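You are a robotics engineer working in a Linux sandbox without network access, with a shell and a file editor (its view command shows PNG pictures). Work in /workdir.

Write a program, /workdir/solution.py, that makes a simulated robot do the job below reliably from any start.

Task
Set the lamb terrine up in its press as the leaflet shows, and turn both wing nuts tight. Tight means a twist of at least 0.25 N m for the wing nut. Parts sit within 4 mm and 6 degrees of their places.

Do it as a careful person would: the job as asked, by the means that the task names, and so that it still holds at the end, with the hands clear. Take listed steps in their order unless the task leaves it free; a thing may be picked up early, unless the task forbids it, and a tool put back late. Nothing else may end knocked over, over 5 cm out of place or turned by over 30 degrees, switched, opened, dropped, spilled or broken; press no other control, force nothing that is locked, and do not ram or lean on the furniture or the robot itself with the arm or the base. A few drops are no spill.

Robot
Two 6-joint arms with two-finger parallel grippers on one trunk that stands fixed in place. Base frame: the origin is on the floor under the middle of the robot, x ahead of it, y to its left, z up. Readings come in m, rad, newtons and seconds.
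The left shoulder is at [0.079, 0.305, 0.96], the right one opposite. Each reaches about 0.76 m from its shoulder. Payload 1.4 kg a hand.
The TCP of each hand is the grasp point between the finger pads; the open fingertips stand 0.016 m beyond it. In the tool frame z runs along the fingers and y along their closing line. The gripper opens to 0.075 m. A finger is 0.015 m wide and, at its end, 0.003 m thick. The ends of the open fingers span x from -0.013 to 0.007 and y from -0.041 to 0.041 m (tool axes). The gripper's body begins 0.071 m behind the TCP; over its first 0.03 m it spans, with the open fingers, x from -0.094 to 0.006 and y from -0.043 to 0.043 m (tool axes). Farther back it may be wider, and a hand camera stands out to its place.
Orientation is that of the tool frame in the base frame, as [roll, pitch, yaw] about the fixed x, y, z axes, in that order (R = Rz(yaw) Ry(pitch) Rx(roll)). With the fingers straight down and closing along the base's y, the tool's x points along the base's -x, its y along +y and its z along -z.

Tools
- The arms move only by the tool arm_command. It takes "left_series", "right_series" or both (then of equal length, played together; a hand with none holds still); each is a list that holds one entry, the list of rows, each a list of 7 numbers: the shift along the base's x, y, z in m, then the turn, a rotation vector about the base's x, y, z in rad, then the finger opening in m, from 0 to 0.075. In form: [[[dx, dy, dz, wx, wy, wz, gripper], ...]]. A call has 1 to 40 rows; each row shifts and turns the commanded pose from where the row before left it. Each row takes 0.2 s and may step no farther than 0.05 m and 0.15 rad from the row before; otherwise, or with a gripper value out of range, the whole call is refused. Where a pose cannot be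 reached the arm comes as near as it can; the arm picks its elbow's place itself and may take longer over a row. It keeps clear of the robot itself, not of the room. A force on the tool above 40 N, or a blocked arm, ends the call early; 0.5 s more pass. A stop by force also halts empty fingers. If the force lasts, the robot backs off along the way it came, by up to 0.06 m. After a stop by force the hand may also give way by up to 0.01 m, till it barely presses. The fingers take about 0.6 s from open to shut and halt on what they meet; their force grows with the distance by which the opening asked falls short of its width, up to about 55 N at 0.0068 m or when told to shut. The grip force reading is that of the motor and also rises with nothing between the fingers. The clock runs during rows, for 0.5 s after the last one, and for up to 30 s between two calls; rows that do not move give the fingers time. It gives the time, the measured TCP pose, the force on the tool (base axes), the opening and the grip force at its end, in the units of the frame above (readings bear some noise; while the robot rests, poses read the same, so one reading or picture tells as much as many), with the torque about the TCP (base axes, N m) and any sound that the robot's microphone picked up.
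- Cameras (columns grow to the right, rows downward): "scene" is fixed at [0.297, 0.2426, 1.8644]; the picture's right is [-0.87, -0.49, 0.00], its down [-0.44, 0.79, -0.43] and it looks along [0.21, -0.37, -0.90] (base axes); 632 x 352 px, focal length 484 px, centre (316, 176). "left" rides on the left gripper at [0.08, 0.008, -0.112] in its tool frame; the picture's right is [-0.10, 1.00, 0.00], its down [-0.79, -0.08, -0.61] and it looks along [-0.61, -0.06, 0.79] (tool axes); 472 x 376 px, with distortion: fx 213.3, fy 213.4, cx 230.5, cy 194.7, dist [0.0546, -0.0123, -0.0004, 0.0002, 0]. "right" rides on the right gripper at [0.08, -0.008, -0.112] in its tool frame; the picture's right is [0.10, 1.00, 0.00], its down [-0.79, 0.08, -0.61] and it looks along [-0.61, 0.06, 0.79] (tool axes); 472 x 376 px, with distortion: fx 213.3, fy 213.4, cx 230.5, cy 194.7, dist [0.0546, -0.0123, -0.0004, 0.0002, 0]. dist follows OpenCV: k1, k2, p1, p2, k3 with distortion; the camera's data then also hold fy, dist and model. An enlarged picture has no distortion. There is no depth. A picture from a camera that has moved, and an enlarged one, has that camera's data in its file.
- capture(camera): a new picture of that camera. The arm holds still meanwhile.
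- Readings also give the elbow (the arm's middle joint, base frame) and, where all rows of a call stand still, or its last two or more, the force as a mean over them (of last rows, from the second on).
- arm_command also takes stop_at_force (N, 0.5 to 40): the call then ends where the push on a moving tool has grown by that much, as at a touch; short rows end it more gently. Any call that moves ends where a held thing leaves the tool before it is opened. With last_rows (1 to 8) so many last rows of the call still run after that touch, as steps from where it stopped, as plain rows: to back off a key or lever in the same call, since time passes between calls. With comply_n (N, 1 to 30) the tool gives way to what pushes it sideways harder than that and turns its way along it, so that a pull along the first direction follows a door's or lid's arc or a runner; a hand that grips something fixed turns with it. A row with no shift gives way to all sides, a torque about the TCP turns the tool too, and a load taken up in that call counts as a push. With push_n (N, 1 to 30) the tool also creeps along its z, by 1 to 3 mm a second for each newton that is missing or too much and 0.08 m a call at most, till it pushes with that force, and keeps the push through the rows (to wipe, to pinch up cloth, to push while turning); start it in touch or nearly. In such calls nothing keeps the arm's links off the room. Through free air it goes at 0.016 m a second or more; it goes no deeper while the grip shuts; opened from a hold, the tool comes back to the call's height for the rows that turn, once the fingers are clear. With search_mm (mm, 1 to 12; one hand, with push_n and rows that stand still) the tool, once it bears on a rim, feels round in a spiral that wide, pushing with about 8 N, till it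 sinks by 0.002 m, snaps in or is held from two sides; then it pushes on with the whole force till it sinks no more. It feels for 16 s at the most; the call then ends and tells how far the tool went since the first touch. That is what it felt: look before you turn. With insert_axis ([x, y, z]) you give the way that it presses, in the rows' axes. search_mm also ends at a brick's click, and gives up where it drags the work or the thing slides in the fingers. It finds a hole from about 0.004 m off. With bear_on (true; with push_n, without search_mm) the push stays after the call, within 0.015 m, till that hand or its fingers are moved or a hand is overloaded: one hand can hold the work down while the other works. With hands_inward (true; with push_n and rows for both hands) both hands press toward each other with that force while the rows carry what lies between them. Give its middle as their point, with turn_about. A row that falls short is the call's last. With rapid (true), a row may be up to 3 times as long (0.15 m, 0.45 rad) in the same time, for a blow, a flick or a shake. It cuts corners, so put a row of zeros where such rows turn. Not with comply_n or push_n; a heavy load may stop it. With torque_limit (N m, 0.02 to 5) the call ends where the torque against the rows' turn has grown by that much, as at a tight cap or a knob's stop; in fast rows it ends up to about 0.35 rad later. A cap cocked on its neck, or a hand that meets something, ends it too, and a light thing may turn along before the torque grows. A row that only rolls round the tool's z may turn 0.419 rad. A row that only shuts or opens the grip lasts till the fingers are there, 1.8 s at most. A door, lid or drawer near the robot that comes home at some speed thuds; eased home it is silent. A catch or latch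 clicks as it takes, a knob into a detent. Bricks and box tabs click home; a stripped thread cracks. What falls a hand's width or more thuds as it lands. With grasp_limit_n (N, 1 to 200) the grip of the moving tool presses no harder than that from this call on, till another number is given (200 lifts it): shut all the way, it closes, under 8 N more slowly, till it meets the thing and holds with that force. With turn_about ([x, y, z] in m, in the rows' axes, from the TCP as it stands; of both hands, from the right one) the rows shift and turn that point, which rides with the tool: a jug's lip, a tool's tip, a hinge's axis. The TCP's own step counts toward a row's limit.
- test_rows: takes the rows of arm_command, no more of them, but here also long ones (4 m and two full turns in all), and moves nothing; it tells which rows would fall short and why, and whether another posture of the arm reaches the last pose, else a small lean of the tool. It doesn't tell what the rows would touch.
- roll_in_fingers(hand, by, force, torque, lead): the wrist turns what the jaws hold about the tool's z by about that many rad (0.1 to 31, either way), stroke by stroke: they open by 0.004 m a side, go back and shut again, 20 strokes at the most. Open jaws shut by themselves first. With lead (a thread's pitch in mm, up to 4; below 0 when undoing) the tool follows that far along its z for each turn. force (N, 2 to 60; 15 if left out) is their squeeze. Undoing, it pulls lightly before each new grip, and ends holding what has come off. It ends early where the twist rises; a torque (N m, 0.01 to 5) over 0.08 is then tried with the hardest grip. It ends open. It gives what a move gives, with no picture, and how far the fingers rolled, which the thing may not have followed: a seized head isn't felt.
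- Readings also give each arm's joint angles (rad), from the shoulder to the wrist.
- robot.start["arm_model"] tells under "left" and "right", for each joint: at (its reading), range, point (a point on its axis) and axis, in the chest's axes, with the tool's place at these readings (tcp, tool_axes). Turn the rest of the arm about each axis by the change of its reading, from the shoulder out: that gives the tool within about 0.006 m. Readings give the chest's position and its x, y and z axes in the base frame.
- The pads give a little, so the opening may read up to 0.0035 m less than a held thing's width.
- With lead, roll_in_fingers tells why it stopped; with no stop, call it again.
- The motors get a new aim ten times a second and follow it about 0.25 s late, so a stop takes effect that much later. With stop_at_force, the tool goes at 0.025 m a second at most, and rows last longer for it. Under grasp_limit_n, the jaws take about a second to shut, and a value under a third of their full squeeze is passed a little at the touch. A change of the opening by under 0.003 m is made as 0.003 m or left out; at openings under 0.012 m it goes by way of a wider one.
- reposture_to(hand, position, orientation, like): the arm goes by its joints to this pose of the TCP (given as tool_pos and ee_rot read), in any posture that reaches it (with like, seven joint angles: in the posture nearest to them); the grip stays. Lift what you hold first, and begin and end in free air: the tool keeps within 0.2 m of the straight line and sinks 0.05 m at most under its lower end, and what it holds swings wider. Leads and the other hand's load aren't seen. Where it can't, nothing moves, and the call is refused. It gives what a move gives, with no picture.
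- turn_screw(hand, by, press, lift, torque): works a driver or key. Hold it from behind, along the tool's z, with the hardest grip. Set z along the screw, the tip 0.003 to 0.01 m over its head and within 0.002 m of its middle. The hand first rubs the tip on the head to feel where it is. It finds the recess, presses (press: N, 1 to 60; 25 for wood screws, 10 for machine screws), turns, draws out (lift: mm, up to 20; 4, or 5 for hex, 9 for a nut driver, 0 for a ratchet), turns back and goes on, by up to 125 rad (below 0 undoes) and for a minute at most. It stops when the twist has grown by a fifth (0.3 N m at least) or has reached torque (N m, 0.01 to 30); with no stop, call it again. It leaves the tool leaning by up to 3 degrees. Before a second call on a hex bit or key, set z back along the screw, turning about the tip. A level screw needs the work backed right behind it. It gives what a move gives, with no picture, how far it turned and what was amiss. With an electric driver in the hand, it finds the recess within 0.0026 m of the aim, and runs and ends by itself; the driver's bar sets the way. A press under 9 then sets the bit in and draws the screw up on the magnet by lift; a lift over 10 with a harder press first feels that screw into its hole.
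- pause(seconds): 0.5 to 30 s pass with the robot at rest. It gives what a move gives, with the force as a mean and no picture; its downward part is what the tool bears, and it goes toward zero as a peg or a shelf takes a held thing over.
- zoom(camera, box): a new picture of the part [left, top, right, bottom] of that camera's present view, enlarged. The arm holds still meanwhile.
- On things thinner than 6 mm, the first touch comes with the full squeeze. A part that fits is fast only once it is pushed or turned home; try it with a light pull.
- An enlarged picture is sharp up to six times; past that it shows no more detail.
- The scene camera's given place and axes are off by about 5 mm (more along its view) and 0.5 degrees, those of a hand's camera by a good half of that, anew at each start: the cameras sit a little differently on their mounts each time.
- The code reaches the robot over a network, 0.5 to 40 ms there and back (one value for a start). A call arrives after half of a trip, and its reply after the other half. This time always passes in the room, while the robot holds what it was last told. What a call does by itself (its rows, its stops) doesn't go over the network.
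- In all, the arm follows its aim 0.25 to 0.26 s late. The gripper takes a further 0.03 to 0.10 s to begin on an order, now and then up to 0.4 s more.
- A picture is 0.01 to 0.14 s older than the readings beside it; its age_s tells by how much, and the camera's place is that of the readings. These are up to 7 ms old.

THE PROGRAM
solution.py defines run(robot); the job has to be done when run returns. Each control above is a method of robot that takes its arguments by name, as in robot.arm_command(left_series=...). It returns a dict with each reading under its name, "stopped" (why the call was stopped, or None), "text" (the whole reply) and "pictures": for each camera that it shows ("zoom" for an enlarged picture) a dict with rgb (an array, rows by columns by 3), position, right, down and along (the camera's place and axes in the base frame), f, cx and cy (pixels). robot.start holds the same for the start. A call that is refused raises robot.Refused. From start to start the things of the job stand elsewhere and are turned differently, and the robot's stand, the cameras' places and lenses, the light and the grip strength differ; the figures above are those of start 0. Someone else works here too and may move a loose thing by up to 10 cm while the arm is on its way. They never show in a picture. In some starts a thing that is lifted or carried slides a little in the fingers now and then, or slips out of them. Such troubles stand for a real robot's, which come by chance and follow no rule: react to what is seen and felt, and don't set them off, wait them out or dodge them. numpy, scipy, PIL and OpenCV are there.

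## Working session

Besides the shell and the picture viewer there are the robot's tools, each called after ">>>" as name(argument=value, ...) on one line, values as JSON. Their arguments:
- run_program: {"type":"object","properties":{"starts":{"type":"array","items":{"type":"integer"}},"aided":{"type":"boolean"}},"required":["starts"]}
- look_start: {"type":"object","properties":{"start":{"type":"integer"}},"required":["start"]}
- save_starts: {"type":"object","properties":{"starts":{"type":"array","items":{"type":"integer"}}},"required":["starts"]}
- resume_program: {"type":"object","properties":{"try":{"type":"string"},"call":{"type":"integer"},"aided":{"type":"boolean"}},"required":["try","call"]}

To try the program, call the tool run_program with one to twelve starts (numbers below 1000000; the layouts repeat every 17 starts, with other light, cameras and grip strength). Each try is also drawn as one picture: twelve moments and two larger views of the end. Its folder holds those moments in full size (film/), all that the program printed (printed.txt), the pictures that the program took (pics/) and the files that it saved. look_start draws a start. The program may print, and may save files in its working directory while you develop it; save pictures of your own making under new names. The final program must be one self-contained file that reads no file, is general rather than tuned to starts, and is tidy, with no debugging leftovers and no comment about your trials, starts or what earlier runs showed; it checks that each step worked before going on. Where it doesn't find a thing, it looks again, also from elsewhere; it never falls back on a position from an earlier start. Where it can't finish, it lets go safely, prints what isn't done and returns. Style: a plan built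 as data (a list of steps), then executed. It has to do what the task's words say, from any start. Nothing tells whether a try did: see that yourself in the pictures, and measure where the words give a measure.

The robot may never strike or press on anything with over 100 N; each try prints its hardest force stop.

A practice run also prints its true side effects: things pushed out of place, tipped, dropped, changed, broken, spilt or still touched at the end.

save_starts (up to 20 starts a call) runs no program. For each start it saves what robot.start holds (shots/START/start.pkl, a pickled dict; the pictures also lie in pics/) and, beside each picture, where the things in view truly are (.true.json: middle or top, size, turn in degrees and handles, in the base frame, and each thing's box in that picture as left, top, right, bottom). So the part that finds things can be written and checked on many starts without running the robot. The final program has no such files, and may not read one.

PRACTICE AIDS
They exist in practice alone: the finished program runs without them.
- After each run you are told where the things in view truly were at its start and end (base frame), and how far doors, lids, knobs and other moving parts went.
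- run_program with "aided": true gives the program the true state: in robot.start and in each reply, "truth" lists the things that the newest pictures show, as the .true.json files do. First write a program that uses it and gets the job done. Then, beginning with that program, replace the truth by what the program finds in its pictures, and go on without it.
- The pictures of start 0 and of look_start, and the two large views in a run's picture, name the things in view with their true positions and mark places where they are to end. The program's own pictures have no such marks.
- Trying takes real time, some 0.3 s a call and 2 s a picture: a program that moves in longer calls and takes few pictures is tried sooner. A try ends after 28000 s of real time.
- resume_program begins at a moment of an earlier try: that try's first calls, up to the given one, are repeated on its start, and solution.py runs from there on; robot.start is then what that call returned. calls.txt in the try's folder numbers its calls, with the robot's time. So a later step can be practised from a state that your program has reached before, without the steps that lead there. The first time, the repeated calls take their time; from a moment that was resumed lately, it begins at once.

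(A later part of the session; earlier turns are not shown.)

```bash
cd /workdir/dev; cat j_skills.py r2.py r3.py dbg.py
```

```text
# ---------------------------------------------------------------- taking and putting

LOOKS = pinches([ORIGIN], 0, WIDE_OPEN, range(-50, 51, 10), [-0.05], lean_cost=0.15)
HEADINGS = np.array([turned(UP * yaw * DEG) for yaw in range(0, 180, 15)])
SEEN = 0.45


def visit(bench, point, earlier=()):
    """Brings a hand's camera near to a point, away from the earlier places of a camera. Returns that camera."""
    station = Station(bench.hands, None, LOOKS, pose(point), [(STILL, STILL)], bench.obstacles(), symmetries=HEADINGS)
    eyes = (station.tools @ bench.hands[0].camera.pose)[..., :3, 3]
    rays = point + (eyes - point)[..., None, :] * np.linspace(0.15, 1, 24)[:, None]
    for shape, place in bench.solids():
        station.prices += 0.6 * (shape.distance(apply(inverse(place), rays), 0.01).min(-1) < 0.006)
    for eye in earlier:
        station.prices += np.exp(-(np.linalg.norm(eyes - eye, axis=-1) / 0.12) ** 2)
    best = station.best()
    if best is None:
        raise Trouble("no camera can be brought near")
    hand = bench.hands[best[0]]
    bench.retire(bench.other(hand))
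    bench.set_fingers({hand: WIDE_OPEN})
    bench.travel(hand, station.choice(*best)[0])
    return hand.camera


def confirm(bench, thing, camera, afresh=False):
    """Looks at a loose thing, and round about if it isn't as believed. Returns its support."""
    support = bench.look(camera, thing)
    for half, wanted in ((0.02, 1.0 if afresh else FOUND), (0.11, SEEN)):
        if support < wanted:
            view = bench.enlarge(camera, thing.centre()[None], half + thing.shape.size / 2)
            if bench.seek(thing, view, camera, area_round(thing.centre(), half), max(FOUND, support + 0.03)):
                support = bench.look(camera, thing)
    return support


def inspect(bench, thing):
    """Looks closely at a loose thing, from other sides if need be."""
    eyes = []
    for _ in range(3):
        camera = visit(bench, thing.centre(), eyes)
        eyes.append(camera.place()[:3, 3])
        if confirm(bench, thing, camera, True) >= FOUND:
            bench.lay(thing)
            return
    thing.pose = None
    raise Trouble(f"the {thing.name} isn't where it was")


def watch(bench, thing, places=()):
    """Looks at a held thing together with the places that it is to go to, end by end if it is long."""
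    hand, hull = thing.hand, thing.shape.hull
    if abs(hand.gap - thing.grasp.width) > 0.004:
        raise Trouble(f"the {thing.name} has left the fingers")
    ends = [hull] if thing.kind.small else [np.r_[hull[side * hull[:, 0] > 0], [(side * 0.7 * hull[:, 0].max(), 0, 0)]]
                                            for side in (1, -1)]
    for shift, angle in ((0.3, 0.7), (5, 12)):
        thing.loosen(spread_of((shift, 0.1, shift), angle * np.array([0.3, 1, 0.3])), thing.grasp.point)
        supports = [] if thing.kind.small or shift < 1 and places else [bench.look(hand.camera, thing)]
        supports += [bench.look(hand.camera, thing, np.vstack([apply(place, end) for place in (thing.place(), *places)]))
                     for end in ends if places or thing.kind.small]
        if np.mean(supports) >= SEEN:
            return
    raise Trouble(f"the {thing.name} doesn't show in the fingers")


def take(bench, thing, goal):
    """Picks a thing up so that it can go on toward the goal. Returns the next station on its way."""
    for _ in range(4):
        hand, grasp, tool, symmetry, onward = route(bench, thing, goal)
        planned = thing.pose = thing.pose @ symmetry
        hold = inverse(planned) @ tool
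        bench.retire(bench.other(hand))
        bench.set_fingers({hand: grasp.opening})
        bench.travel(hand, backed(tool, HOVER))
        if confirm(bench, thing, hand.camera) < SEEN:
            raise Trouble(f"the {thing.name} isn't where it was")
        same = [Grasp(hold, grasp.point, grasp.width, grasp.opening, 0.0)]
        if np.linalg.norm(difference(thing.place(), planned) * [1, 1, 1, 0.04, 0.04, 0.04]) < 0.012 and Station(
                [hand], None, same, thing.place(), TAKING, bench.obstacles([thing]), symmetries=STILL[None]).best():
            break
    else:
        raise Trouble(f"no grasp on the {thing.name} stays free")
    for distance in (0.016, 0):
        bench.slide({hand: backed(thing.place() @ hold, distance)})
        bench.look(hand.camera, thing, None if thing.kind.small else apply(thing.place(), grasp.point + 0.05 * STAR))
        bench.settle({hand: backed(thing.place() @ hold, distance)}, (0.6 if thing.kind.small else 1.2) * MM + distance / 20)
    on_post = clearance(thing.shape, thing.place()[None], [(POSTS, bench.base.place())])[0] < 0
    rise = HOVER if not on_post else bench.base.pose[2, 3] + POST_TOP + 0.025 - thing.centre()[2]
    bench.set_fingers({hand: 0})
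    if not -0.0035 < hand.gap - grasp.width < 0.002 or hand.gap < 0.0004:
        thing.loosen(spread_of(4, 10))
        raise Trouble(f"the fingers missed the {thing.name}")
    thing.grip(hand, grasp)
    hand.load = thing.kind.mass
    bench.slide({hand: lifted(hand.place(), rise)}, 0.008)
    watch(bench, thing)
    return onward


def let_go(bench, hand):
    """Opens the fingers and draws them back."""
    thing, tool = hand.held, hand.place()
    bench.set_fingers({hand: thing.grasp.opening})
    thing.hand_over(None)
    hand.held, hand.load = None, 0.0
    thing.loosen(spread_of(1.5, 6 if thing.kind.small else 2))
    bench.slide({hand: backed(tool, HOVER)})


def set_down(bench, thing, spot):
    """Puts the held thing down at a free place."""
    hand, kind = thing.hand, thing.kind
    station = Station([hand], kind, [thing.hold()], spot, TAKING, bench.obstacles(), kind.skews,
                      kind.rocks if spot[2, 2] > 0.9 else ())
    if not station.best():
        raise Trouble(f"the {thing.name} can't be put down as it is held")
    tool, symmetry = station.choice(0, 0)
    place = tool @ thing.pose

    def goal(rise):
        return {hand: lifted(lowered(thing.shape, place, bench.floors()), rise) @ inverse(thing.pose)}

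    bench.travel(hand, goal(HOVER)[hand])
    bench.settle(goal(HOVER), 3 * MM, 2)
    watch(bench, thing)
    bench.slide(goal(0.006))
    bench.settle(goal(0.006), 1.5 * MM, 2)
    bench.slide(goal(-0.002), 0.003)
    bench.bear([hand], -0.1)
    let_go(bench, hand)
    thing.pose = shifted(spot @ symmetry, (thing.centre() - apply(spot, thing.shape.middle)) * [1, 1, 0])
    if confirm(bench, thing, hand.camera) < SEEN:
        raise Trouble(f"the {thing.name} didn't stay where it was put")
    bench.lay(thing)


def fetch(bench, thing, goal):
    """Takes a thing, with set-downs if need be, so that it can be put at the station that goal() gives."""
    if thing.kind.small:
        inspect(bench, thing)
    for _ in range(5):
        station = goal()
        onward = take(bench, thing, station)
        if onward is station:
            return
        set_down(bench, thing, onward.place)
    raise Trouble(f"the {thing.name} can't be got into the right grasp")


def park(bench, thing, spot):
    fetch(bench, thing, lambda: station_at(bench, thing, spot, bench.obstacles([thing]), True))
    set_down(bench, thing, spot)


def carry_base(bench, site):
    """Both hands take the base by its posts and carry it to the site."""
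    base, carry = bench.base, plan_carry(bench, site)
    if carry is None:
        raise Trouble("the base can't be carried")
    path, holds = carry

    def tools(place, distance=0.0):
        return {hand: backed(place @ hold, distance) for hand, hold in holds.items()}

    def look_at_posts():
        for hand in holds:
            bench.look(hand.camera, base, hand.place()[:3, 3] + 0.07 * STAR)

    bench.set_fingers(dict.fromkeys(holds, 0.045))
    for hand in holds:
        bench.travel(hand, tools(base.place(), HOVER)[hand])
        if confirm(bench, base, hand.camera) < SEEN or apart(base.kind, base.place(), path[0]) > 0.015:
            raise Trouble("the base isn't where it was")
    bench.slide(tools(base.place()))
    look_at_posts()
    bench.settle(tools(base.place()), 1.2 * MM)
    bench.set_fingers(dict.fromkeys(holds, 0))
    if any(abs(hand.gap - 0.007) > 0.003 for hand in holds):
        raise Trouble("the fingers missed a post")
    holds = {hand: inverse(base.place()) @ hand.place() for hand in holds}
    stops = [lifted(base.place(), 0.02), *path[1:-2:3], path[-2], lifted(path[-1], 0.015)]
    base.hand_over(bench.hands[0])
    for hand in holds:
        hand.held, hand.load = base, base.kind.mass / 2
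    for stop in stops:
        bench.slide(tools(stop), 0.01)
        bench.settle(tools(stop), 4 * MM, 2)
    base.loosen(spread_of(4, 3))
    look_at_posts()
    holds = {hand: inverse(base.place()) @ hand.place() for hand in holds}
    bench.settle(tools(stops[-1]), 2 * MM, 3)
    bench.slide(tools(lifted(path[-1], -0.003)), 0.004)
    bench.bear(bench.hands, 0.0)
    bench.set_fingers(dict.fromkeys(holds, 0.045))
    base.hand_over(None)
    base.loosen(spread_of(3, 2))
    for hand in holds:
        hand.held = None
    bench.slide({hand: backed(hand.place(), HOVER) for hand in holds})
    for hand in holds:
        bench.look(hand.camera, base)
    bench.lay(base)
    look_at_posts()


# ---------------------------------------------------------------- building the press

PITCH = 1.25 * MM
TIGHT = 0.45


def seat_of(bench, thing, side):
    """Where a part belongs, given where the part under it has come to sit."""
    under = {"mould": "pan", "plate": "mould"}.get(thing.name)
    if under is None:
        return seat_place(bench.base.place(), thing.name, side)
    return lifted(bench.named(under)[0].place(), SEATS[thing.name][0] - SEATS[under][0])


def misfit(bench, thing, side):
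    """How far a part is from its seat: sideways, upward, and by the tilt and turn at its ends."""
    seat = seat_of(bench, thing, side)
    place = min(thing.place() @ thing.kind.symmetries, key=lambda place: np.linalg.norm(difference(place, seat)[3:]))
    offsets = apply(place, thing.shape.hull) - apply(seat, thing.shape.hull)
    middle = thing.centre() - apply(seat, thing.shape.middle)
    if thing.kind.small:
        return np.linalg.norm(middle[:2]), middle[2] + thing.shape.high[0] * np.sin(tilt_of(place))
    return np.linalg.norm(offsets[:, :2], axis=1).max(), offsets[:, 2].max()


def rub(bench, hand, radius, twist):
    """Moves the tool once round a small level circle, twisting it to and fro about the held thing."""
    tool, middle = hand.tool_at(hand.told()), hand.held.centre()
    angles = np.linspace(0, 2.5 * np.pi, 15)
    steps = [(radius * np.cos(a), radius * np.sin(a), 0, 0, 0, twist * np.sin(2 * a)) for a in angles] + [np.zeros(6)]
    bench.follow({hand: hand.exact(np.array([nudged(tool, np.array(step), middle) for step in steps]))}, 0.003)


def line_up(bench, thing, side):
    """Brings the held part over its seat. Returns a function that gives the tool's goal for a height over the seat."""
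    hand, entry = thing.hand, SEATS[thing.name][1]
    station = seat_station([hand], thing, [thing.hold()], seat_of(bench, thing, side), bench.obstacles())
    if not station.best():
        raise Trouble(f"the {thing.name} can't be put in as it is held")
    symmetry = station.choice(0, 0)[1]

    def goal(rise):
        return {hand: lifted(seat_of(bench, thing, side) @ symmetry, rise) @ inverse(thing.pose)}

    bench.travel(hand, goal(entry + 0.025)[hand])
    bench.settle(goal(entry + 0.025), 3 * MM, 2)
    bench.look(hand.camera, bench.base)
    return goal


def aim_in(bench, thing, side, goal):
    """Lowers the held part until it is just over its guides, looking and correcting on the way."""
    entry = SEATS[thing.name][1]
    for rise, tolerance in ((0.012, 1.5 * MM), (0.005, 0.8 * MM), (0.003, 0.45 * MM)):
        bench.slide(goal(entry + rise), 0.005)
        if rise > 0.004:
            watch(bench, thing, [goal(entry - 0.006)[thing.hand] @ thing.pose])
        bench.settle(goal(entry + rise), tolerance, 4)


def insert(bench, thing, side):
    """Lowers the held part into its seat and lets it go there."""
    hand, entry = thing.hand, SEATS[thing.name][1]
    goal = line_up(bench, thing, side)

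    def inside():
        return misfit(bench, thing, side)[1] < max(entry - 0.004, 0.0015)

    for _ in range(4):
        aim_in(bench, thing, side, goal)
        bench.slide(goal(max(entry - 0.007, -0.002)), 0.002)
        for radius in (0.002, 0.0035, 0.005):
            if inside():
                break
            bench.bear([hand], -0.2)
            rub(bench, hand, radius, 0 if thing.kind.small else 8 * radius)
        watch(bench, thing, [thing.place()])
        hand.load = thing.kind.mass
        if inside():
            break
    else:
        raise Trouble(f"the {thing.name} doesn't go in")
    if entry > 0.01:
        bench.slide(goal(0.0), 0.004)
    bench.bear([hand], -0.15)
    let_go(bench, hand)
    bench.look(hand.camera, thing)
    thing.seat = (side,)


def put_in(bench, name, side):
    """Fetches a part and puts it into the press."""
    seat = seat_place(bench.base.place(), name, side)
    thing = min((thing for thing in bench.named(name) if not thing.seat),
                key=lambda thing: side * (seat[:3, 0] @ (seat[:3, 3] - thing.centre())))
    fetch(bench, thing, lambda: seat_station(bench.hands, thing, thing.kind.grasps, seat_of(bench, thing, side),
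                                             bench.obstacles([thing])))
    (start_nut if name == "nut" else insert)(bench, thing, side)


def start_nut(bench, nut, side):
    goal = line_up(bench, nut, side)
    aim_in(bench, nut, side, goal)
    raise SystemExit
RESUME=None
def run(robot):
    spy=Spy(robot)
    try:
        if RESUME:b,k0,(site,moves)=load_state(RESUME,spy)
        else:
            b=Bench(spy);b.survey();site,moves=choose_site(b);k0=0;say('site',brief(site),[(t.name,brief(p)) for t,p in moves])
        steps=[(park,t,p) for t,p in moves]+[(carry_base,site)]+[(put_in,t.name,s) for t,s in turns(b)]
        for k,(f,*a) in list(enumerate(steps))[k0:]:
            save_state(b,k,(site,moves));f(b,*a)
            if f is put_in:misfit(b,[t for t in b.named(a[0]) if t.seat==(a[1],)][0],a[1])
    except BaseException as e:
        say('END',traceback.format_exc()[-700:] if not isinstance(e,(Trouble,SystemExit)) else repr(e));save_state(Dbg.bench,99,(None,None))
def run(robot):
    b=bench=Bench(Spy(robot));b.survey();base=b.base
    path,holds=plan_carry(b,shifted(base.place(),[-.15,0,0]),b.things)
    def tools(place, distance=0.0):return {hand: backed(place @ hold, distance) for hand, hold in holds.items()}
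    bench.set_fingers(dict.fromkeys(holds, 0.045))
    for hand in holds:
        bench.travel(hand, tools(base.place(), HOVER)[hand]);confirm(bench, base, hand.camera)
    bench.slide(tools(base.place()))
    for hand in holds:bench.look(hand.camera, base, hand.place()[:3, 3] + 0.07 * STAR)
    bench.settle(tools(base.place()), 1.2 * MM);bench.set_fingers(dict.fromkeys(holds, 0))
    save_state(b,0)
    q0={h:h.angles for h in holds};z0={h:h.read[:3,3] for h in holds}
    def go(loads,rise=0,**kw):
        ser={}
        for h in holds:
            h.trim=np.zeros(6);h.load=1.0;d=h.torques(q0[h])[1]/h.STIFFNESS;h.load=0
            ser[h]=([h.raised(q0[h],r,0)-d*l for l,r in zip(loads,np.broadcast_to(rise,len(loads)))],0)
        t=Dbg.t;r=b.send(ser,**kw)
        say('load %.2f>%.2f in %d'%(loads[0],loads[-1],len(loads)),'dt %.1f'%(Dbg.t-t),[('lag %.0f'%(np.linalg.norm(h.chain.tool(ser[h][0][-1])[:3,3]-h.read[:3,3])*1e3),((h.read[:3,3]-z0[h])*1e3).round(),np.round(Dbg.last[h.name+'_wrist_force'][2])) for h in holds]);return r
    def down(l):go(np.linspace(l,0,12))
    l=0
    for l in np.arange(.2,1.45,.1):
        if go([l-.05,l]):l=0;break
    down(l)
    for n in (6,12,30):
        r=go(np.linspace(0,1.3,n+1)[1:])
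        if not r:
            r=go([1.3,1.3]) or go([1.31,1.32,1.3]) or go([1.3]*10,np.linspace(.003,.03,10)) or go([1.3]*10,np.linspace(.027,0,10))
        down(0 if r else 1.3)
# development only: logging wrapped round the real code
import pickle,time,traceback,sys
np.set_printoptions(precision=2,suppress=True,linewidth=200)
TN={'press base':'base','drip pan':'pan','terrine mould':'mould','pressing plate':'plate','press beam':'beam','mould board':'mould board','press parts board':'parts board','press spring':'spring','thick washer':'washer','wing nut':'nut'}
class Dbg: n=0;t=0;calls=0;truth=None;log=open('log.txt','w',buffering=1);bench=None;t0=time.time();moves=[]
def say(*a):print('%4d %5.0f %5.0f'%(Dbg.calls,Dbg.t,time.time()-Dbg.t0),*a,file=Dbg.log)
class Spy:
    def __init__(s,r):s.r=r;s.start=r.start;s.Refused=r.Refused
    def __getattr__(s,k):
        def f(**kw):
            d=getattr(s.r,k)(**kw);Dbg.calls+=1;Dbg.t=d.get('t',Dbg.t);Dbg.last=d
            if d.get('truth'):Dbg.truth=d['truth']
            if d.get('stopped'):say('STOPPED',d['stopped'])
            ex=[l for l in d['text'].split('\n') if k not in('zoom','capture') and not l.startswith(('t:','left','right','chest'))]
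            if ex:say('TEXT',ex)
            return d
        return f
def versus(t):
    tr=[x for x in Dbg.truth or [] if TN.get(x['name'])==getattr(t,'name',0)]
    if not tr:return ''
    x=min(tr,key=lambda x:np.linalg.norm(x['centre']-t.centre()));return '(%.0f %.0f %.0f|%.0f/%d)'%(*((t.centre()-x['centre'])*1e3),tilt_of(t.place())/DEG,x['tilt'])
_fit=fit_edges
def fit_edges(view,*a):
    out=_fit(view,*a);Dbg.fit=(view,out[2],np.linalg.norm(out[0]));return out
_obs=Bench.observe
def observe(self,view,camera,wanted=()):
    Dbg.fit=None;Dbg.bench=self;sup=_obs(self,view,camera,wanted);Dbg.n+=1
    say('  see',Dbg.n,camera.name,'f%.0f'%view.f,'z%.1f'%(Dbg.fit[2] if Dbg.fit else -1),' '.join('%s%s %.2f%s'%('*'*(t in wanted),getattr(t,'name','fingers')[:7].replace(' ','_'),s,versus(t) if t in wanted else '') for t,s in sup.items()))
    k=1 if view.width>1000 else 2;im=cv2.resize(view.rgb[...,::-1],None,fx=k,fy=k,interpolation=cv2.INTER_CUBIC)
    for c in (Dbg.fit[1] if Dbg.fit else []):
        for u in (c.pixels+.5)*k-.5:
            if abs(u).max()<1e4:cv2.circle(im,(int(u[0]*16),int(u[1]*16)),20,(255,0,255),-1,cv2.LINE_AA,4)
    cv2.putText(im,'%d %s'%(Dbg.n,camera.name),(8,40),0,1.4,(0,255,255),3);cv2.imwrite('see%03d.jpg'%Dbg.n,im);return sup
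Bench.observe=observe
_send=Bench.send
def send(self,series,**kw):
    r=_send(self,series,**kw)
    for h,(p,o) in series.items():Dbg.moves.append(dict(n=Dbg.calls,h=h.name,aim=h.aim,goal=p[-1],q=h.angles,load=h.load,tau=h.torques(h.angles)[1],gap=h.gap,m=h.moment,f=Dbg.last[h.name+'_wrist_force'],rows=len(p)))
    return r
Bench.send=send
def dump(b,name):
    pickle.dump(dict(things=[(t.name,t.pose) for t in b.things],errors=[h.errors for h in b.hands],start={k:v for k,v in b.robot.start.items()},moves=Dbg.moves),open(name,'wb'))
import io
class _P(pickle.Pickler):
    def persistent_id(s,o):
        if isinstance(o,type) and globals().get(o.__name__) is o and o.__module__==Bench.__module__:return ('c',o.__name__)
        if isinstance(o,Spy):return ('r',0)
        for t in Dbg.bench.things:
            if o is t.kind:return ('k',t.name)
            if o is t.shape:return ('s',t.name)
def save_state(b,step,extra=None):
    Dbg.bench=b;f=open('state%02d.pkl'%step,'wb');_P(f).dump((b,step,Dbg.calls,Dbg.n,extra));f.close();say('STATE',step,'call',Dbg.calls)
    pickle.dump(Dbg.moves,open('moves.pkl','wb'))
def load_state(path,spy):
    kinds=make_kinds()
    class U(pickle.Unpickler):
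        def persistent_load(s,p):return {'c':lambda:globals()[p[1]],'r':lambda:spy,'k':lambda:kinds[p[1]],'s':lambda:kinds[p[1]].shape}[p[0]]()
    b,step,Dbg.calls,Dbg.n,extra=U(open(path,'rb')).load();Dbg.bench=b;return b,step,extra
def brief(a):
    if isinstance(a,Thing):return a.name
    if isinstance(a,Hand):return a.name
    if isinstance(a,np.ndarray) and a.shape==(4,4):return '[%.0f %.0f %.0f t%.0f y%.0f]'%(*a[:3,3]*1e3,tilt_of(a)/DEG,yaw_of(a)/DEG)
    if isinstance(a,(int,str)):return str(a)
    if isinstance(a,float):return '%.4g'%a
    return ''
def traced(name):
    f=globals()[name]
    def g(*a,**k):
        say(name,*filter(None,map(brief,a)));r=f(*a,**k)
        if name=='route':say('   ->',r[0].name,'lean %.0f'%np.degrees(np.arccos(-r[2][2,2])),'w%.0f'%(r[1].width*1e3),brief(r[2]),'to',brief(r[4].place))
        if name=='misfit':say('   -> %.1f %.1f'%(r[0]*1e3,r[1]*1e3))
        return r
    globals()[name]=g
for _n in 'route inspect take set_down let_go carry_base line_up aim_in insert rub park'.split():traced(_n)
_misfit=misfit
def misfit(b,t,side):
    r=_misfit(b,t,side);say('  misfit',t.name,'%.1f %.1f'%(r[0]*1e3,r[1]*1e3));return r
_settle=Bench.settle
def settle(self,goals,*a,**k):
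    e=lambda:' '.join('%.1f %.1f %.1f a%.1f'%(*-difference(t,h.place())[:3]*1e3,np.linalg.norm(difference(t,h.place())[3:])/DEG) for h,t in goals.items())
    e0=e();n=Dbg.calls;_settle(self,goals,*a,**k);say('  settle',e0,'> %dx >'%(Dbg.calls-n),e())
Bench.settle=settle
_sf=Bench.set_fingers
def set_fingers(self,o):
    _sf(self,o)
    if 0 in o.values():say('  shut',[round(h.gap*1e3,1) for h in o])
Bench.set_fingers=set_fingers
```

```bash
cd /workdir/dev; cat i_plan.py
```

```text
# ---------------------------------------------------------------- planning

# For each part: how high it sits above the foot of the base, and how far above that it meets its guides.
SEATS = {"pan": (0.022, 0.006), "mould": (0.024, 0.003), "plate": (0.07, 0.014), "beam": (0.106, 0.066),
         "spring": (0.122, 0.05), "washer": (0.152, 0.02), "nut": (0.155, 0.017)}
HOVER = 0.04
ELBOW_ROOM = 0.012
STILL = np.eye(4)
# A move is a pair of poses: the tool is moved by the first in the base frame and by the second in its own.
TAKING = [(STILL, STILL), (STILL, pose(-UP * HOVER)), (pose(UP * HOVER), STILL), (STILL, pose(-UP * HOVER / 2))]


class Station:
    """A place at which a thing is taken or put, with the price of doing so by each hand, variant and grasp."""

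    def __init__(self, hands, kind, grasps, place, moves, obstacles, skews=(), rocks=(), symmetries=None):
        self.hands, self.grasps, self.place, self.moves, self.obstacles = hands, grasps, place, moves, obstacles
        self.symmetries = kind.symmetries if symmetries is None else symmetries
        slacks = np.array([ORIGIN] + [axis * sign * angle * DEG for axis, angles in ((X_AXIS, skews), (Y_AXIS, rocks))
                                      for angle in angles for sign in (1, -1)])
        holds = np.array([grasp.tool for grasp in grasps])
        pivots = pose(np.array([grasp.pinch for grasp in grasps]))
        holds = holds @ pivots @ pose(ORIGIN, Rotation.from_rotvec(slacks).as_matrix())[:, None] @ inverse(pivots)
        self.tools = (place @ self.symmetries[:, None, None] @ holds).reshape(-1, len(grasps), 4, 4)
        hull = gripper_shape(round(grasps[0].opening / MM)).hull
        above = (self.tools[..., 2, :3] @ hull.T).min(-1) + self.tools[..., 2, 3] > TABLE + MM
        slack_prices = np.tile(np.linalg.norm(slacks * [4, 2.5, 0], axis=1), len(self.symmetries))[:, None]
        self.prices = np.array([slack_prices + self.reach_prices(hand, above) for hand in hands])
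        self.checked = np.zeros(len(grasps), bool)

    def reach_prices(self, hand, usable):
        distances = np.linalg.norm((self.tools[..., :3, 3] - hand.chain.foot)[..., :2], axis=-1)
        margins = np.where(usable & (distances < 0.8), np.inf, 0)
        for outer, inner in self.moves:
            open_ = margins > 0.04
            margins[open_] = np.minimum(margins[open_], hand.postures(outer @ self.tools[open_] @ inner)[1])
        return np.where(margins > 0.04, 0.7 * np.exp(-(np.maximum(margins, 0) - 0.04) / 0.06) + distances, np.inf)

    def check(self, grasp):
        """Adds the price of coming near to other things with this grasp."""
        variants = np.flatnonzero(np.isfinite(self.prices[:, :, grasp]).any(0))
        tools = np.concatenate([outer @ self.tools[variants, grasp] @ inner for outer, inner in self.moves])
        gripper = round(self.grasps[grasp].opening / MM)
        tips, body = (clearance(shape, tools, self.obstacles, 0.015).reshape(len(self.moves), -1).min(0)
                      for shape in (gripper_shape(gripper, False), gripper_shape()))
        price = 0.6 * np.maximum(0, 1 - tips / 0.006) ** 2 + (1 - body / 0.015) ** 2
        self.prices[:, variants, grasp] += np.where((tips > MM) & (body > 2 * MM), price, np.inf)
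        self.checked[grasp] = True

    def table(self):
        """The price for each hand and grasp."""
        return self.prices.min(1)

    def best(self):
        """The cheapest hand and grasp, by their numbers, or None."""
        while True:
            table = self.table() + [grasp.cost for grasp in self.grasps]
            hand, grasp = np.unravel_index(table.argmin(), table.shape)
            if not np.isfinite(table[hand, grasp]):
                return None
            if self.checked[grasp]:
                return hand, grasp
            self.check(grasp)

    def choice(self, hand, grasp):
        """The best tool pose for this hand and grasp, and the symmetry of the thing that goes with it."""
        variant = self.prices[hand, :, grasp].argmin()
        return self.tools[variant, grasp], self.symmetries[variant * len(self.symmetries) // len(self.tools)]


def seat_place(base, name, side=0):
    return base @ pose((side * POST, 0, SEATS[name][0]))


def seat_station(hands, thing, grasps, place, obstacles):
    """Where a part goes down into its seat; a nut also has to be turned by half a turn at a time."""
    moves = [(pose(UP * rise), STILL) for rise in np.linspace(SEATS[thing.name][1] + 0.015, 0, 4)]
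    symmetries = thing.kind.symmetries
    if thing.name == "nut":
        symmetries = np.array([turned(UP * yaw) for yaw in np.arange(0, 360, 10) * DEG])
        moves += [(pose(UP * rise) @ turned(-UP * angle * DEG, place[:3, 3]), STILL)
                  for angle in (185, 90, 45, 135) for rise in (0.02, 0)]
    return Station(hands, thing.kind, grasps, place, moves, obstacles, symmetries=symmetries)


def press_before(bench, site, name):
    """The base at a site, with the parts that come before the named one."""
    earlier = list(SEATS)[:list(SEATS).index(name)]
    return [(bench.base.shape, site)] + [(bench.named(part)[0].shape, seat_place(site, part, side)) for part in earlier
                                         for side in ((1, -1) if len(bench.named(part)) > 1 else (0,))]


def reach(bench, points):
    """How far the points lie from the nearer arm."""
    return np.min([np.linalg.norm((points - hand.chain.foot)[..., :2], axis=-1) for hand in bench.hands], axis=0)


def spots(bench, thing, reserved, movable=()):
    """Places on the boards and behind them at which the thing may be set down.

    Each comes with its price and with those of the movable things that would have to leave it first."""
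    kind, boards = thing.kind, bench.floors()[:2]
    middle = (bench.boards[0].centre() + bench.boards[1].centre()) / 2
    grid = np.meshgrid(np.arange(-0.09, 0.1 if kind.small else 0.26, 0.0125), np.arange(-0.3, 0.3, 0.0125), 0.0)
    tops = np.stack(grid, -1).reshape(-1, 3) + middle
    tops[:, 2] = ground(boards, tops)
    fixed = reserved + bench.solids([thing, *bench.boards, *movable]) + [(FITTINGS, boards[1][1])] + bench.surroundings()
    rests = kind.rests if thing.name == "nut" else kind.rests[:1]
    found = []
    for lie in lies(kind, rests, (30 if kind.small else 22.5) * DEG):
        places = shifted(lie, tops)
        feet = apply(places, kind.shape.middle + (kind.shape.hull - kind.shape.middle) * (1.3 if kind.small else 0.4))
        on_board = (ground(boards, feet.reshape(-1, 3)).reshape(len(places), -1) > TABLE + BOARD / 2).all(1)
        places = places[on_board | (tops[:, 0] > middle[0]) & (clearance(kind.shape, places, boards) > 0.01)]
        for other in fixed:
            places = places[clearance(kind.shape, places, [other], ELBOW_ROOM) >= ELBOW_ROOM]
        gaps = np.array([clearance(kind.shape, places, others, 0.03) for others in
                         [fixed] + [[(other.shape, other.place())] for other in movable]])
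        blocked = gaps < ELBOW_ROOM
        prices = 0.5 * (1 - np.where(blocked, 0.03, gaps).min(0) / 0.03) + 2.5 * blocked.sum(0)
        prices += 4 * np.maximum(0, reach(bench, places[:, :3, 3]) - 0.47)
        for _ in range(10):
            if np.isfinite(prices).any():
                best = prices.argmin()
                found.append((prices[best], places[best], list(itertools.compress(movable, blocked[1:, best]))))
                prices[np.linalg.norm(places[:, :2, 3] - places[best, :2, 3], axis=1) < 0.04] = np.inf
    beam = bench.named("beam")[0]
    if kind.small and beam.seat:
        top = flat_pose(*beam.centre() + UP * 0.008, yaw_of(beam.place()))
        found += [(0.2, top @ pose(X_AXIS * x) @ lie, []) for x in (-0.05, 0, 0.05) for lie in lies(kind, rests[:1], 30 * DEG)]
    return sorted(found, key=lambda spot: spot[0])


def station_at(bench, thing, place, obstacles, putting=False):
    """A station at which the thing lies loose."""
    kind = thing.kind
    return Station(bench.hands, kind, kind.grasps, place, TAKING, obstacles, kind.skews,
                   kind.rocks if putting and place[2, 2] > 0.9 else ())


def cheapest(start, goal, stops=()):
    """The cheapest way from one station to another, with up to two of the stops (put, take, price) on the way.

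    Returns its price and its visits, each a station with the numbers of the hand and the grasp."""
    costs = np.array([grasp.cost for grasp in start.grasps])
    while True:
        tables = [goal.table() + costs]
        if stops:
            puts, takes = (np.array([stop[k].table() for stop in stops]) for k in (0, 1))
            puts += np.array([stop[2] for stop in stops])[:, None, None] + 1.0 + costs
            onward = []
            for _ in range(2):
                onward.append((takes + tables[-1]).reshape(len(stops), -1))
                tables.append((puts + onward[-1].min(1)[:, None, None]).min(0))
        totals = (start.table() + np.array(tables)).reshape(len(tables), -1)
        count, hold = np.unravel_index(totals.argmin(), totals.shape)
        if not np.isfinite(totals[count, hold]):
            return np.inf, None
        visits = [(start, divmod(hold, len(costs)))]
        for level in range(count - 1, -1, -1):
            stop = (puts[(slice(None), *visits[-1][1])] + onward[level].min(1)).argmin()
            visits += [(stops[stop][0], visits[-1][1]), (stops[stop][1], divmod(onward[level][stop].argmin(), len(costs)))]
        visits.append((goal, visits[-1][1]))
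        unchecked = [(station, grasp) for station, (_, grasp) in visits if not station.checked[grasp]]
        if not unchecked:
            return totals[count, hold], visits
        for station, grasp in unchecked:
            station.check(grasp)


def route(bench, thing, goal):
    """The first leg of the cheapest way to bring a thing to a station.

    Returns the hand, the grasp, its tool pose and symmetry, and the station to go to."""
    obstacles = bench.obstacles([thing])
    start = station_at(bench, thing, thing.place(), obstacles)
    price, visits = cheapest(start, goal)
    if price > 3.5 and start.best():
        price, visits = cheapest(start, goal, [
            (station_at(bench, thing, place, obstacles, True), station_at(bench, thing, place, obstacles), crowding)
            for crowding, place, _ in spots(bench, thing, [])])
    if visits is None:
        raise Trouble(f"there is no way to bring the {thing.name} to its place")
    hand, grasp = visits[0][1]
    return bench.hands[hand], thing.kind.grasps[grasp], *start.choice(hand, grasp), visits[1][0]


def fetch_price(bench, site, thing, place, without=()):
    """The price of fetching a part from this place when its turn has come."""
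    order = list(SEATS)
    gone = [other for other in bench.things[3:] if order.index(other.name) < order.index(thing.name)]
    press = press_before(bench, site, thing.name)
    start = station_at(bench, thing, place, bench.obstacles([thing, bench.base, *gone, *without]) + press)
    goal = start if thing.kind.small else seat_station(bench.hands, thing, thing.kind.grasps,
                                                       seat_place(site, thing.name), press)
    return cheapest(start, goal)[0]


def plan_parking(bench, site, movers, room, waiting=()):
    """Moves the movers out of the room, in thought, and whatever lies where they are to go. Returns the moves or None."""
    if not movers:
        return []
    thing, poses = movers[0], [other.pose for other in bench.things]
    movable = [other for other in bench.things[3:] if not (other is thing or other in waiting or other.seat)]
    starts = functools.cache(lambda *gone: station_at(bench, thing, thing.place(), bench.obstacles([thing, *gone])))
    if not starts().best():
        return None
    queue = [(price - 2.3 * sum(other in movers for other in blockers), False, place, blockers)
             for price, place, blockers in spots(bench, thing, room, movable if len(waiting) < 3 else ())]
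    tries = 0
    while queue and tries < (2 if waiting else 4):
        price, weighed, place, blockers = queue.pop(np.argmin([entry[0] for entry in queue]))
        if not weighed:
            there = cheapest(starts(*blockers), station_at(bench, thing, place, bench.obstacles([thing, *blockers]), True))[0]
            back = fetch_price(bench, site, thing, place, movers + blockers) if np.isfinite(there) else np.inf
            if np.isfinite(back):
                queue.append((price + there + back - 4, True, place, blockers))
            continue
        tries += 1
        first = plan_parking(bench, site, blockers, room + [(thing.shape, place)], [*waiting, thing])
        if first is not None:
            thing.pose, done = place, [other for other, _ in first]
            rest = plan_parking(bench, site, [other for other in movers[1:] if other not in done], room,
                                [*waiting, thing, *done])
            if rest is not None:
                return first + [(thing, place)] + rest
        for other, old in zip(bench.things, poses):
            other.pose = old
    return None


def plan_carry(bench, site, without=()):
    """The poses through which both hands carry the base to a site, and each hand's tool pose in the base's frame."""
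    base, start = bench.base, bench.base.place()
    obstacles = bench.obstacles([base, *without])
    site = min(site @ base.kind.symmetries, key=lambda place: np.linalg.norm(difference(place, start)))
    for lift in np.arange(0.04, 0.11, 0.005):
        top_a, top_b = (flat_pose(*place[:2, 3], TABLE + lift, yaw_of(place)) for place in (start, site))
        across = line(top_a, top_b, 0.03)
        if clearance(base.shape, across, obstacles, 0.03).min() > 0.022:
            break
    path = np.array([start, top_a, *across, site])
    moves = [(place @ inverse(start), inner) for place in (start, site) for inner in (STILL, pose(-UP * HOVER))]
    moves += [(place @ inverse(start), STILL) for place in path[1:-1]]
    holds = {}
    for hand in bench.hands:
        symmetry = base.kind.symmetries[[int(hand.side * start[1, 0] < 0)]]
        station = Station([hand], base.kind, base.kind.grasps, start, moves, obstacles, symmetries=symmetry)
        best = station.best()
        if best is None:
            return None
        holds[hand] = inverse(start) @ station.choice(*best)[0]
    return path, holds


def choose_site(bench):
    """A place on the boards at which the press can be built, the things that have to leave first, and the room to keep."""
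    base, boards = bench.base, bench.floors()[:2]
    middle = (bench.boards[0].centre() + bench.boards[1].centre()) / 2
    places = np.array([flat_pose(middle[0] + x, middle[1] + y, TABLE + BOARD, (90 + yaw) * DEG) for x, y, yaw in
                       itertools.product(np.arange(-0.095, 0.08, 0.01), np.arange(-0.18, 0.2, 0.015), range(-24, 25, 8))])

    def borne(x, y):
        feet = apply(places, [(sx * x, sy * y, 0) for sx in (1, -1) for sy in (1, -1)])
        return (ground(boards, feet.reshape(-1, 3)).reshape(-1, 4) > TABLE + BOARD / 2).mean(1)

    def reaches():
        return reach(bench, apply(places, [(x, 0, 0) for x in (POST, -POST, 0)]))

    places = places[(borne(0.09, 0.015) == 1) & (reaches().max(1) < 0.47)]
    places = places[clearance(base.shape, places, [(FITTINGS, boards[1][1])] + bench.surroundings()) > 0.01]
    loose = [thing for thing in bench.things[3:] if not thing.seat]
    gaps = np.array([clearance(base.shape, places, [(thing.shape, thing.place())], 0.03) for thing in loose])
    prices = np.array([0.7 if thing.kind.small else 1.0 for thing in loose]) @ np.where(gaps < 0.8 * ELBOW_ROOM, 1, 0.5 - gaps / 0.06)
    prices += 15 * np.maximum(0, reaches() - 0.42).sum(1) + 0.4 * (1 - borne(0.115, 0.05)) + 1.5 * (1 - borne(0.1, 0.03))
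    prices += 2 * np.abs(places[:, 0, 0] - base.place()[0, 0] * np.sign(base.place()[1, 0]))
    for _ in range(25):
        if not np.isfinite(prices).any():
            break
        site, blocking = places[prices.argmin()], gaps[:, prices.argmin()] < 0.8 * ELBOW_ROOM
        prices[np.linalg.norm(apply(places, base.shape.hull) - apply(site, base.shape.hull), axis=2).max(1) < 0.025] = np.inf
        movers = list(itertools.compress(loose, blocking))
        carry = plan_carry(bench, site, movers)
        if carry and all(seat_station(bench.hands, thing, thing.kind.grasps, seat_place(site, thing.name, side),
                                      press_before(bench, site, thing.name)).best() for thing, side in turns(bench)):
            movers += [thing for thing in loose if thing not in movers and thing.kind.small
                       and np.isinf(fetch_price(bench, site, thing, thing.place(), movers))]
            path, holds = carry
            room = [(base.shape, site)] + [(gripper_shape(45), path[k] @ hold) for k in (0, -1) for hold in holds.values()]
            starts = {thing: station_at(bench, thing, thing.place(), bench.obstacles(movers)) for thing in movers}
            if not all(start.best() for start in starts.values()):
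                continue
            lanes = [(gripper_shape(30), start.choice(*start.best())[0]) for thing, start in starts.items()
                     if thing.kind.small and np.isinf(fetch_price(bench, site, thing, thing.place(), movers))
                     and clearance(base.shape, site[None], [(thing.shape, thing.place())])[0] > 0]
            poses = [thing.pose for thing in loose]
            moves = plan_parking(bench, site, movers, room + lanes)
            carry = moves is not None and plan_carry(bench, site)
            for thing, old in zip(loose, poses):
                thing.pose = old
            if carry:
                return site, moves
    raise Trouble("there is no site for the base within reach")


def turns(bench):
    """Each part with the side of the base that it goes to."""
    return [(thing, side) for name in SEATS for thing, side in zip(bench.named(name), (1, -1) if name in STOCK[7:] else (0,))]
```

View /workdir/start0/pics/000_scene.png

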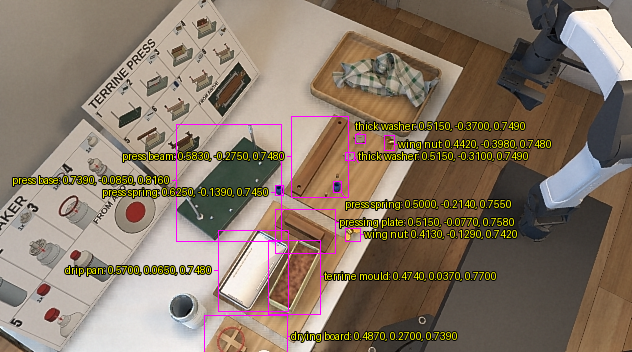

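```bash
cd /workdir; grep -v "see\|settle" runs/011_start0/log.txt | cut -c1-260 | tail -32; ls runs/011_start0 | head -40; cat /tmp/a.py; python /tmp/a.py | head -60
```

```text
  43    92   138   shut [7.0, 6.7]
  43    92   138 STATE 0 call 43
  44    94   141 load 0.15>0.20 in 2 dt 1.1 [('lag 29', array([ 1., -1.,  1.]), np.float64(-4.0)), ('lag 26', array([0., 0., 0.]), np.float64(2.0))]
  45    94   143 load 0.25>0.30 in 2 dt 0.9 [('lag 43', array([1., 0., 2.]), np.float64(-6.0)), ('lag 39', array([ 1., -1.,  1.]), np.float64(-2.0))]
  46    95   145 load 0.35>0.40 in 2 dt 0.9 [('lag 59', array([ 1., -1.,  1.]), np.float64(-1.0)), ('lag 52', array([ 1., -1.,  2.]), np.float64(-5.0))]
  47    96   148 load 0.45>0.50 in 2 dt 0.9 [('lag 73', array([ 1., -1.,  3.]), np.float64(-6.0)), ('lag 65', array([ 1., -1.,  2.]), np.float64(-4.0))]
  48    97   151 load 0.55>0.60 in 2 dt 1.0 [('lag 87', array([ 1., -2.,  4.]), np.float64(-9.0)), ('lag 79', array([ 1., -1.,  2.]), np.float64(-4.0))]
  49    98   154 load 0.65>0.70 in 2 dt 0.9 [('lag 103', array([1., 0., 3.]), np.float64(-1.0)), ('lag 91', array([ 2., -0.,  3.]), np.float64(-7.0))]
  50   100   159 STOPPED stopped in row 2 (left hand): the arm was blocked; the commanded pose is now the measured one
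  50   100   159 TEXT ['stops so far: 1', 'stopped in row 2 (left hand): the arm was blocked; the commanded pose is now the measured one']
  50   100   159 load 0.75>0.80 in 2 dt 1.6 [('lag 122', array([-2., -2., -0.]), np.float64(2.0)), ('lag 108', array([ 0., -0.,  0.]), np.float64(0.0))]
  51   103   168 TEXT ['stops so far: 1']
  51   103   168 load 0.00>0.00 in 12 dt 3.0 [('lag 1', array([-0., -1., -0.]), np.float64(1.0)), ('lag 0', array([-0., -0.,  0.]), np.float64(-0.0))]
  52   105   174 STOPPED stopped in row 6 (left hand): the arm was blocked; the commanded pose is now the measured one
  52   105   174 TEXT ['stops so far: 2', 'stopped in row 6 (left hand): the arm was blocked; the commanded pose is now the measured one']
  52   105   174 load 0.22>1.30 in 6 dt 2.2 [('lag 193', array([5., 1., 4.]), np.float64(2.0)), ('lag 174', array([0., 2., 1.]), np.float64(-1.0))]
  53   108   180 TEXT ['stops so far: 2']
  53   108   180 load 0.00>0.00 in 12 dt 2.9 [('lag 2', array([ 1.,  1., -1.]), np.float64(1.0)), ('lag 3', array([0., 3., 0.]), np.float64(-1.0))]
  54   112   188 STOPPED stopped in row 12 (left hand): the arm was blocked; the commanded pose is now the measured one
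  54   112   188 TEXT ['stops so far: 3', 'stopped in row 12 (left hand): the arm was blocked; the commanded pose is now the measured one']
  54   112   188 load 0.11>1.30 in 12 dt 3.7 [('lag 198', array([ 9.,  3., -2.]), np.float64(1.0)), ('lag 174', array([6., 4., 0.]), np.float64(1.0))]
  55   115   198 TEXT ['stops so far: 3']
  55   115   198 load 0.00>0.00 in 12 dt 3.0 [('lag 5', array([-0.,  5., -2.]), np.float64(2.0)), ('lag 7', array([ 2.,  6., -1.]), np.float64(-3.0))]
  56   120   213 STOPPED stopped in row 20 (left hand): the arm was blocked; the commanded pose is now the measured one
  56   120   213 TEXT ['stops so far: 4', 'stopped in row 20 (left hand): the arm was blocked; the commanded pose is now the measured one']
  56   120   213 load 0.04>1.30 in 30 dt 4.9 [('lag 204', array([ 8.,  1., -8.]), np.float64(1.0)), ('lag 174', array([ 9.,  3., -1.]), np.float64(0.0))]
  57   122   222 TEXT ['stops so far: 4']
  57   122   222 load 0.00>0.00 in 12 dt 2.9 [('lag 5', array([-1.,  4., -3.]), np.float64(3.0)), ('lag 6', array([ 2.,  6., -1.]), np.float64(-2.0))]
calls.txt
film
film.png
log.txt
moves.pkl
pics
printed.txt
see001.jpg
see002.jpg
see003.jpg
see004.jpg
see005.jpg
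see006.jpg
see007.jpg
see008.jpg
see009.jpg
see010.jpg
see011.jpg
see012.jpg
solution.py
state00.pkl
import json,pickle,numpy as np,cv2
N=['press base','drip pan','terrine mould','pressing plate','press beam','press spring','thick washer','wing nut']
ims=[]
for s in range(17):
    d=pickle.load(open(f'shots/{s}/start.pkl','rb'))
    T=json.load(open(f'shots/{s}/pics/000_scene.true.json'))['things']
    p=d['pictures']['scene']
    print('==',s,'cam',p['position'],p['along'],p['f'],p['rgb'].shape,'L',d['left_tool_pos'],'R',d['right_tool_pos'],d['chest position'])
    for n in N:
        for t in T:
            if t['name']==n: print('  ',n,t['centre'],t['size'],t['yaw'],t['tilt'],t['foot_top_z'], '' if 'box' in t else 'NOBOX')
    print('   others',[t['name'] for t in T if t['name'] not in N])
    im=p['rgb'][...,::-1].copy();cv2.putText(im,str(s),(5,25),0,1,(0,255,255),2);ims.append(im)
ims.append(ims[0]*0)
for k in range(3):
    cv2.imwrite(f'/tmp/m{k}.png',np.vstack([np.hstack(ims[k*6+2*i:k*6+2*i+2]) for i in range(3)]))
== 0 cam [0.297  0.2426 1.8644] [ 0.2101 -0.373  -0.9037] 483.6 (352, 632, 3) L [0.3066, 0.383, 0.9776] R [0.1925, -0.523, 0.9815] [-0.0001, -0.0, 0.9601]
   press base [0.739, -0.085, 0.816] [0.26, 0.125, 0.172] -97.0 0 [0.73, 0.902] 
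   drip pan [0.57, 0.065, 0.748] [0.175, 0.089, 0.016] -90.0 0 [0.74, 0.756] 
   terrine mould [0.474, 0.037, 0.77] [0.15, 0.058, 0.06] 93.0 0 [0.74, 0.8] 
   pressing plate [0.515, -0.077, 0.758] [0.142, 0.05, 0.036] 0.0 0 [0.74, 0.776] 
   press beam [0.583, -0.275, 0.748] [0.25, 0.03, 0.016] -90.0 0 [0.74, 0.756] 
   press spring [0.625, -0.139, 0.745] [0.019, 0.018, 0.03] -56.0 0 [0.73, 0.76] 
   press spring [0.5, -0.214, 0.755] [0.019, 0.018, 0.03] -15.0 0 [0.74, 0.77] 
   thick washer [0.515, -0.31, 0.749] [0.025, 0.024, 0.003] 90.0 0 [0.748, 0.751] 
   thick washer [0.515, -0.37, 0.749] [0.025, 0.024, 0.003] 90.0 0 [0.748, 0.751] 
   wing nut [0.413, -0.129, 0.742] [0.043, 0.016, 0.02] -114.0 90 [0.734, 0.75] 
   wing nut [0.442, -0.398, 0.748] [0.043, 0.016, 0.02] 125.0 90 [0.74, 0.756] 
   others ['spout cap', 'goat cheese round', 'mixing wheel', 'shaker lid', 'drying board']
== 1 cam [0.283  0.025  1.8657] [ 0.1158 -0.1222 -0.9857] 326.0 (352, 632, 3) L [0.3038, 0.3929, 0.9541] R [0.3643, -0.2961, 0.9563] [0.0001, -0.0001, 0.9601]
   press base [0.621, -0.027, 0.816] [0.26, 0.125, 0.172] -89.0 0 [0.73, 0.902] 
   drip pan [0.464, 0.121, 0.748] [0.175, 0.089, 0.016] -89.0 0 [0.74, 0.756] 
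   terrine mould [0.349, 0.123, 0.77] [0.15, 0.058, 0.06] -89.0 0 [0.74, 0.8] 
   pressing plate [0.412, -0.022, 0.758] [0.142, 0.05, 0.036] 1.0 0 [0.74, 0.776] 
   press beam [0.48, -0.223, 0.748] [0.25, 0.03, 0.016] -91.0 0 [0.74, 0.756] 
   press spring [0.423, -0.171, 0.755] [0.019, 0.018, 0.03] -92.0 0 [0.74, 0.77] NOBOX
   press spring [0.505, -0.002, 0.755] [0.019, 0.018, 0.03] 96.0 0 [0.74, 0.77] NOBOX
   thick washer [0.411, -0.256, 0.749] [0.025, 0.024, 0.003] 89.0 0 [0.748, 0.751] 
   thick washer [0.41, -0.316, 0.749] [0.025, 0.024, 0.003] 89.0 0 [0.748, 0.751] NOBOX
   wing nut [0.359, -0.216, 0.748] [0.043, 0.016, 0.02] -142.0 90 [0.74, 0.756] 
   wing nut [0.399, -0.354, 0.748] [0.043, 0.016, 0.02] 10.0 90 [0.74, 0.756] 
   others ['spout cap', 'shaker lid', 'press parts board', 'mixing wheel', 'drying board']
== 2 cam [ 0.2533 -0.1583  1.8314] [ 0.1426  0.0675 -0.9875] 408.2 (352, 632, 3) L [0.2991, 0.3977, 0.9546] R [0.3458, -0.3284, 0.9577] [-0.0, -0.0, 0.9598]
   press base [0.625, -0.158, 0.816] [0.26, 0.125, 0.172] -93.0 0 [0.73, 0.902] 
   drip pan [0.47, 0.165, 0.748] [0.175, 0.089, 0.016] -90.0 0 [0.74, 0.756] 
   terrine mould [0.355, 0.17, 0.77] [0.15, 0.058, 0.06] -90.0 0 [0.74, 0.8] 
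   pressing plate [0.415, 0.024, 0.758] [0.142, 0.05, 0.036] 0.0 0 [0.74, 0.776] 
   press beam [0.483, -0.175, 0.748] [0.25, 0.03, 0.016] -90.0 0 [0.74, 0.756] 
   press spring [0.401, -0.02, 0.745] [0.019, 0.018, 0.03] -56.0 62 [0.728, 0.762] 
   press spring [0.415, -0.145, 0.755] [0.019, 0.018, 0.03] 90.0 0 [0.74, 0.77] 
   thick washer [0.415, -0.21, 0.749] [0.025, 0.024, 0.003] 90.0 0 [0.748, 0.751] 
   thick washer [0.415, -0.27, 0.749] [0.025, 0.024, 0.003] 90.0 0 [0.748, 0.751] 
   wing nut [0.307, -0.17, 0.739] [0.043, 0.016, 0.02] 10.0 87 [0.724, 0.755] 
   wing nut [0.372, -0.185, 0.748] [0.043, 0.016, 0.02] -55.0 90 [0.74, 0.756] 
   others ['spout cap', 'mixing wheel', 'shaker lid', 'drying board', 'sealing ring']
== 3 cam [ 0.2692 -0.0338  1.8103] [ 0.1642  0.0179 -0.9863] 362.8 (352, 632, 3) L [0.2657, 0.0611, 0.982] R [0.3562, -0.1719, 0.9562] [0.0001, 0.0, 0.96]
   press base [0.571, -0.006, 0.816] [0.26, 0.125, 0.172] -86.0 0 [0.73, 0.902] 
   drip pan [0.414, 0.216, 0.748] [0.175, 0.089, 0.016] -91.0 0 [0.74, 0.756] 
   terrine mould [0.299, 0.223, 0.77] [0.15, 0.058, 0.06] -91.0 0 [0.74, 0.8] 
   pressing plate [0.356, 0.075, 0.758] [0.142, 0.05, 0.036] -1.0 0 [0.74, 0.776] 
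   press beam [0.433, -0.125, 0.748] [0.25, 0.03, 0.016] -90.0 0 [0.74, 0.756] 
   press spring [0.46, 0.086, 0.755] [0.019, 0.018, 0.03] -121.0 0 [0.74, 0.77] 
   press spring [0.349, -0.064, 0.755] [0.019, 0.018, 0.03] 33.0 0 [0.74, 0.77] NOBOX
   thick washer [0.365, -0.16, 0.749] [0.025, 0.024, 0.003] 90.0 0 [0.748, 0.751] 
   thick washer [0.365, -0.22, 0.749] [0.025, 0.024, 0.003] 90.0 0 [0.748, 0.751] 
   wing nut [0.244, 0.002, 0.74] [0.043, 0.016, 0.02] 90.0 0 [0.73, 0.75] NOBOX
   wing nut [0.315, -0.008, 0.748] [0.043, 0.016, 0.02] -50.0 90 [0.74, 0.756] 
   others ['press parts board', 'mould board', 'wooden tray', 'tea towel', 'mixing wheel']
== 4 cam [-0.0241 -1.176   1.5252] [ 0.4441  0.728  -0.5223] 483.6 (352, 632, 3) L [0.2719, -0.0173, 0.9583] R [0.2911, -0.3203, 1.0309] [-0.0, 0.0001, 0.9601]
   press base [0.639, -0.208, 0.816] [0.26, 0.125, 0.172] 90.0 0 [0.73, 0.902] 
   drip pan [0.469, 0.065, 0.748] [0.175, 0.089, 0.016] -91.0 0 [0.74, 0.756] 
   terrine mould [0.355, 0.072, 0.77] [0.15, 0.058, 0.06] -91.0 0 [0.74, 0.8] 
   pressing plate [0.412, -0.076, 0.758] [0.142, 0.05, 0.036] -1.0 0 [0.74, 0.776] 
   press beam [0.483, -0.275, 0.748] [0.25, 0.03, 0.016] -90.0 0 [0.74, 0.756] 
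   press spring [0.399, -0.142, 0.755] [0.019, 0.018, 0.03] 119.0 0 [0.74, 0.77] 
   press spring [0.443, -0.215, 0.755] [0.019, 0.018, 0.03] -40.0 0 [0.74, 0.77] Traceback (most recent call last):
  File "/tmp/a.py", line 11, in <module>
    if t['name']==n: print('  ',n,t['centre'],t['size'],t['yaw'],t['tilt'],t['foot_top_z'], '' if 'box' in t else 'NOBOX')
                     ~~~~~^^^^^^^^^^^^^^^^^^^^^^^^^^^^^^^^^^^^^^^^^^^^^^^^^^^^^^^^^^^^^^^^^^^^^^^^^^^^^^^^^^^^^^^^^^^^^^^^
BrokenPipeError: [Errno 32] Broken pipe
```

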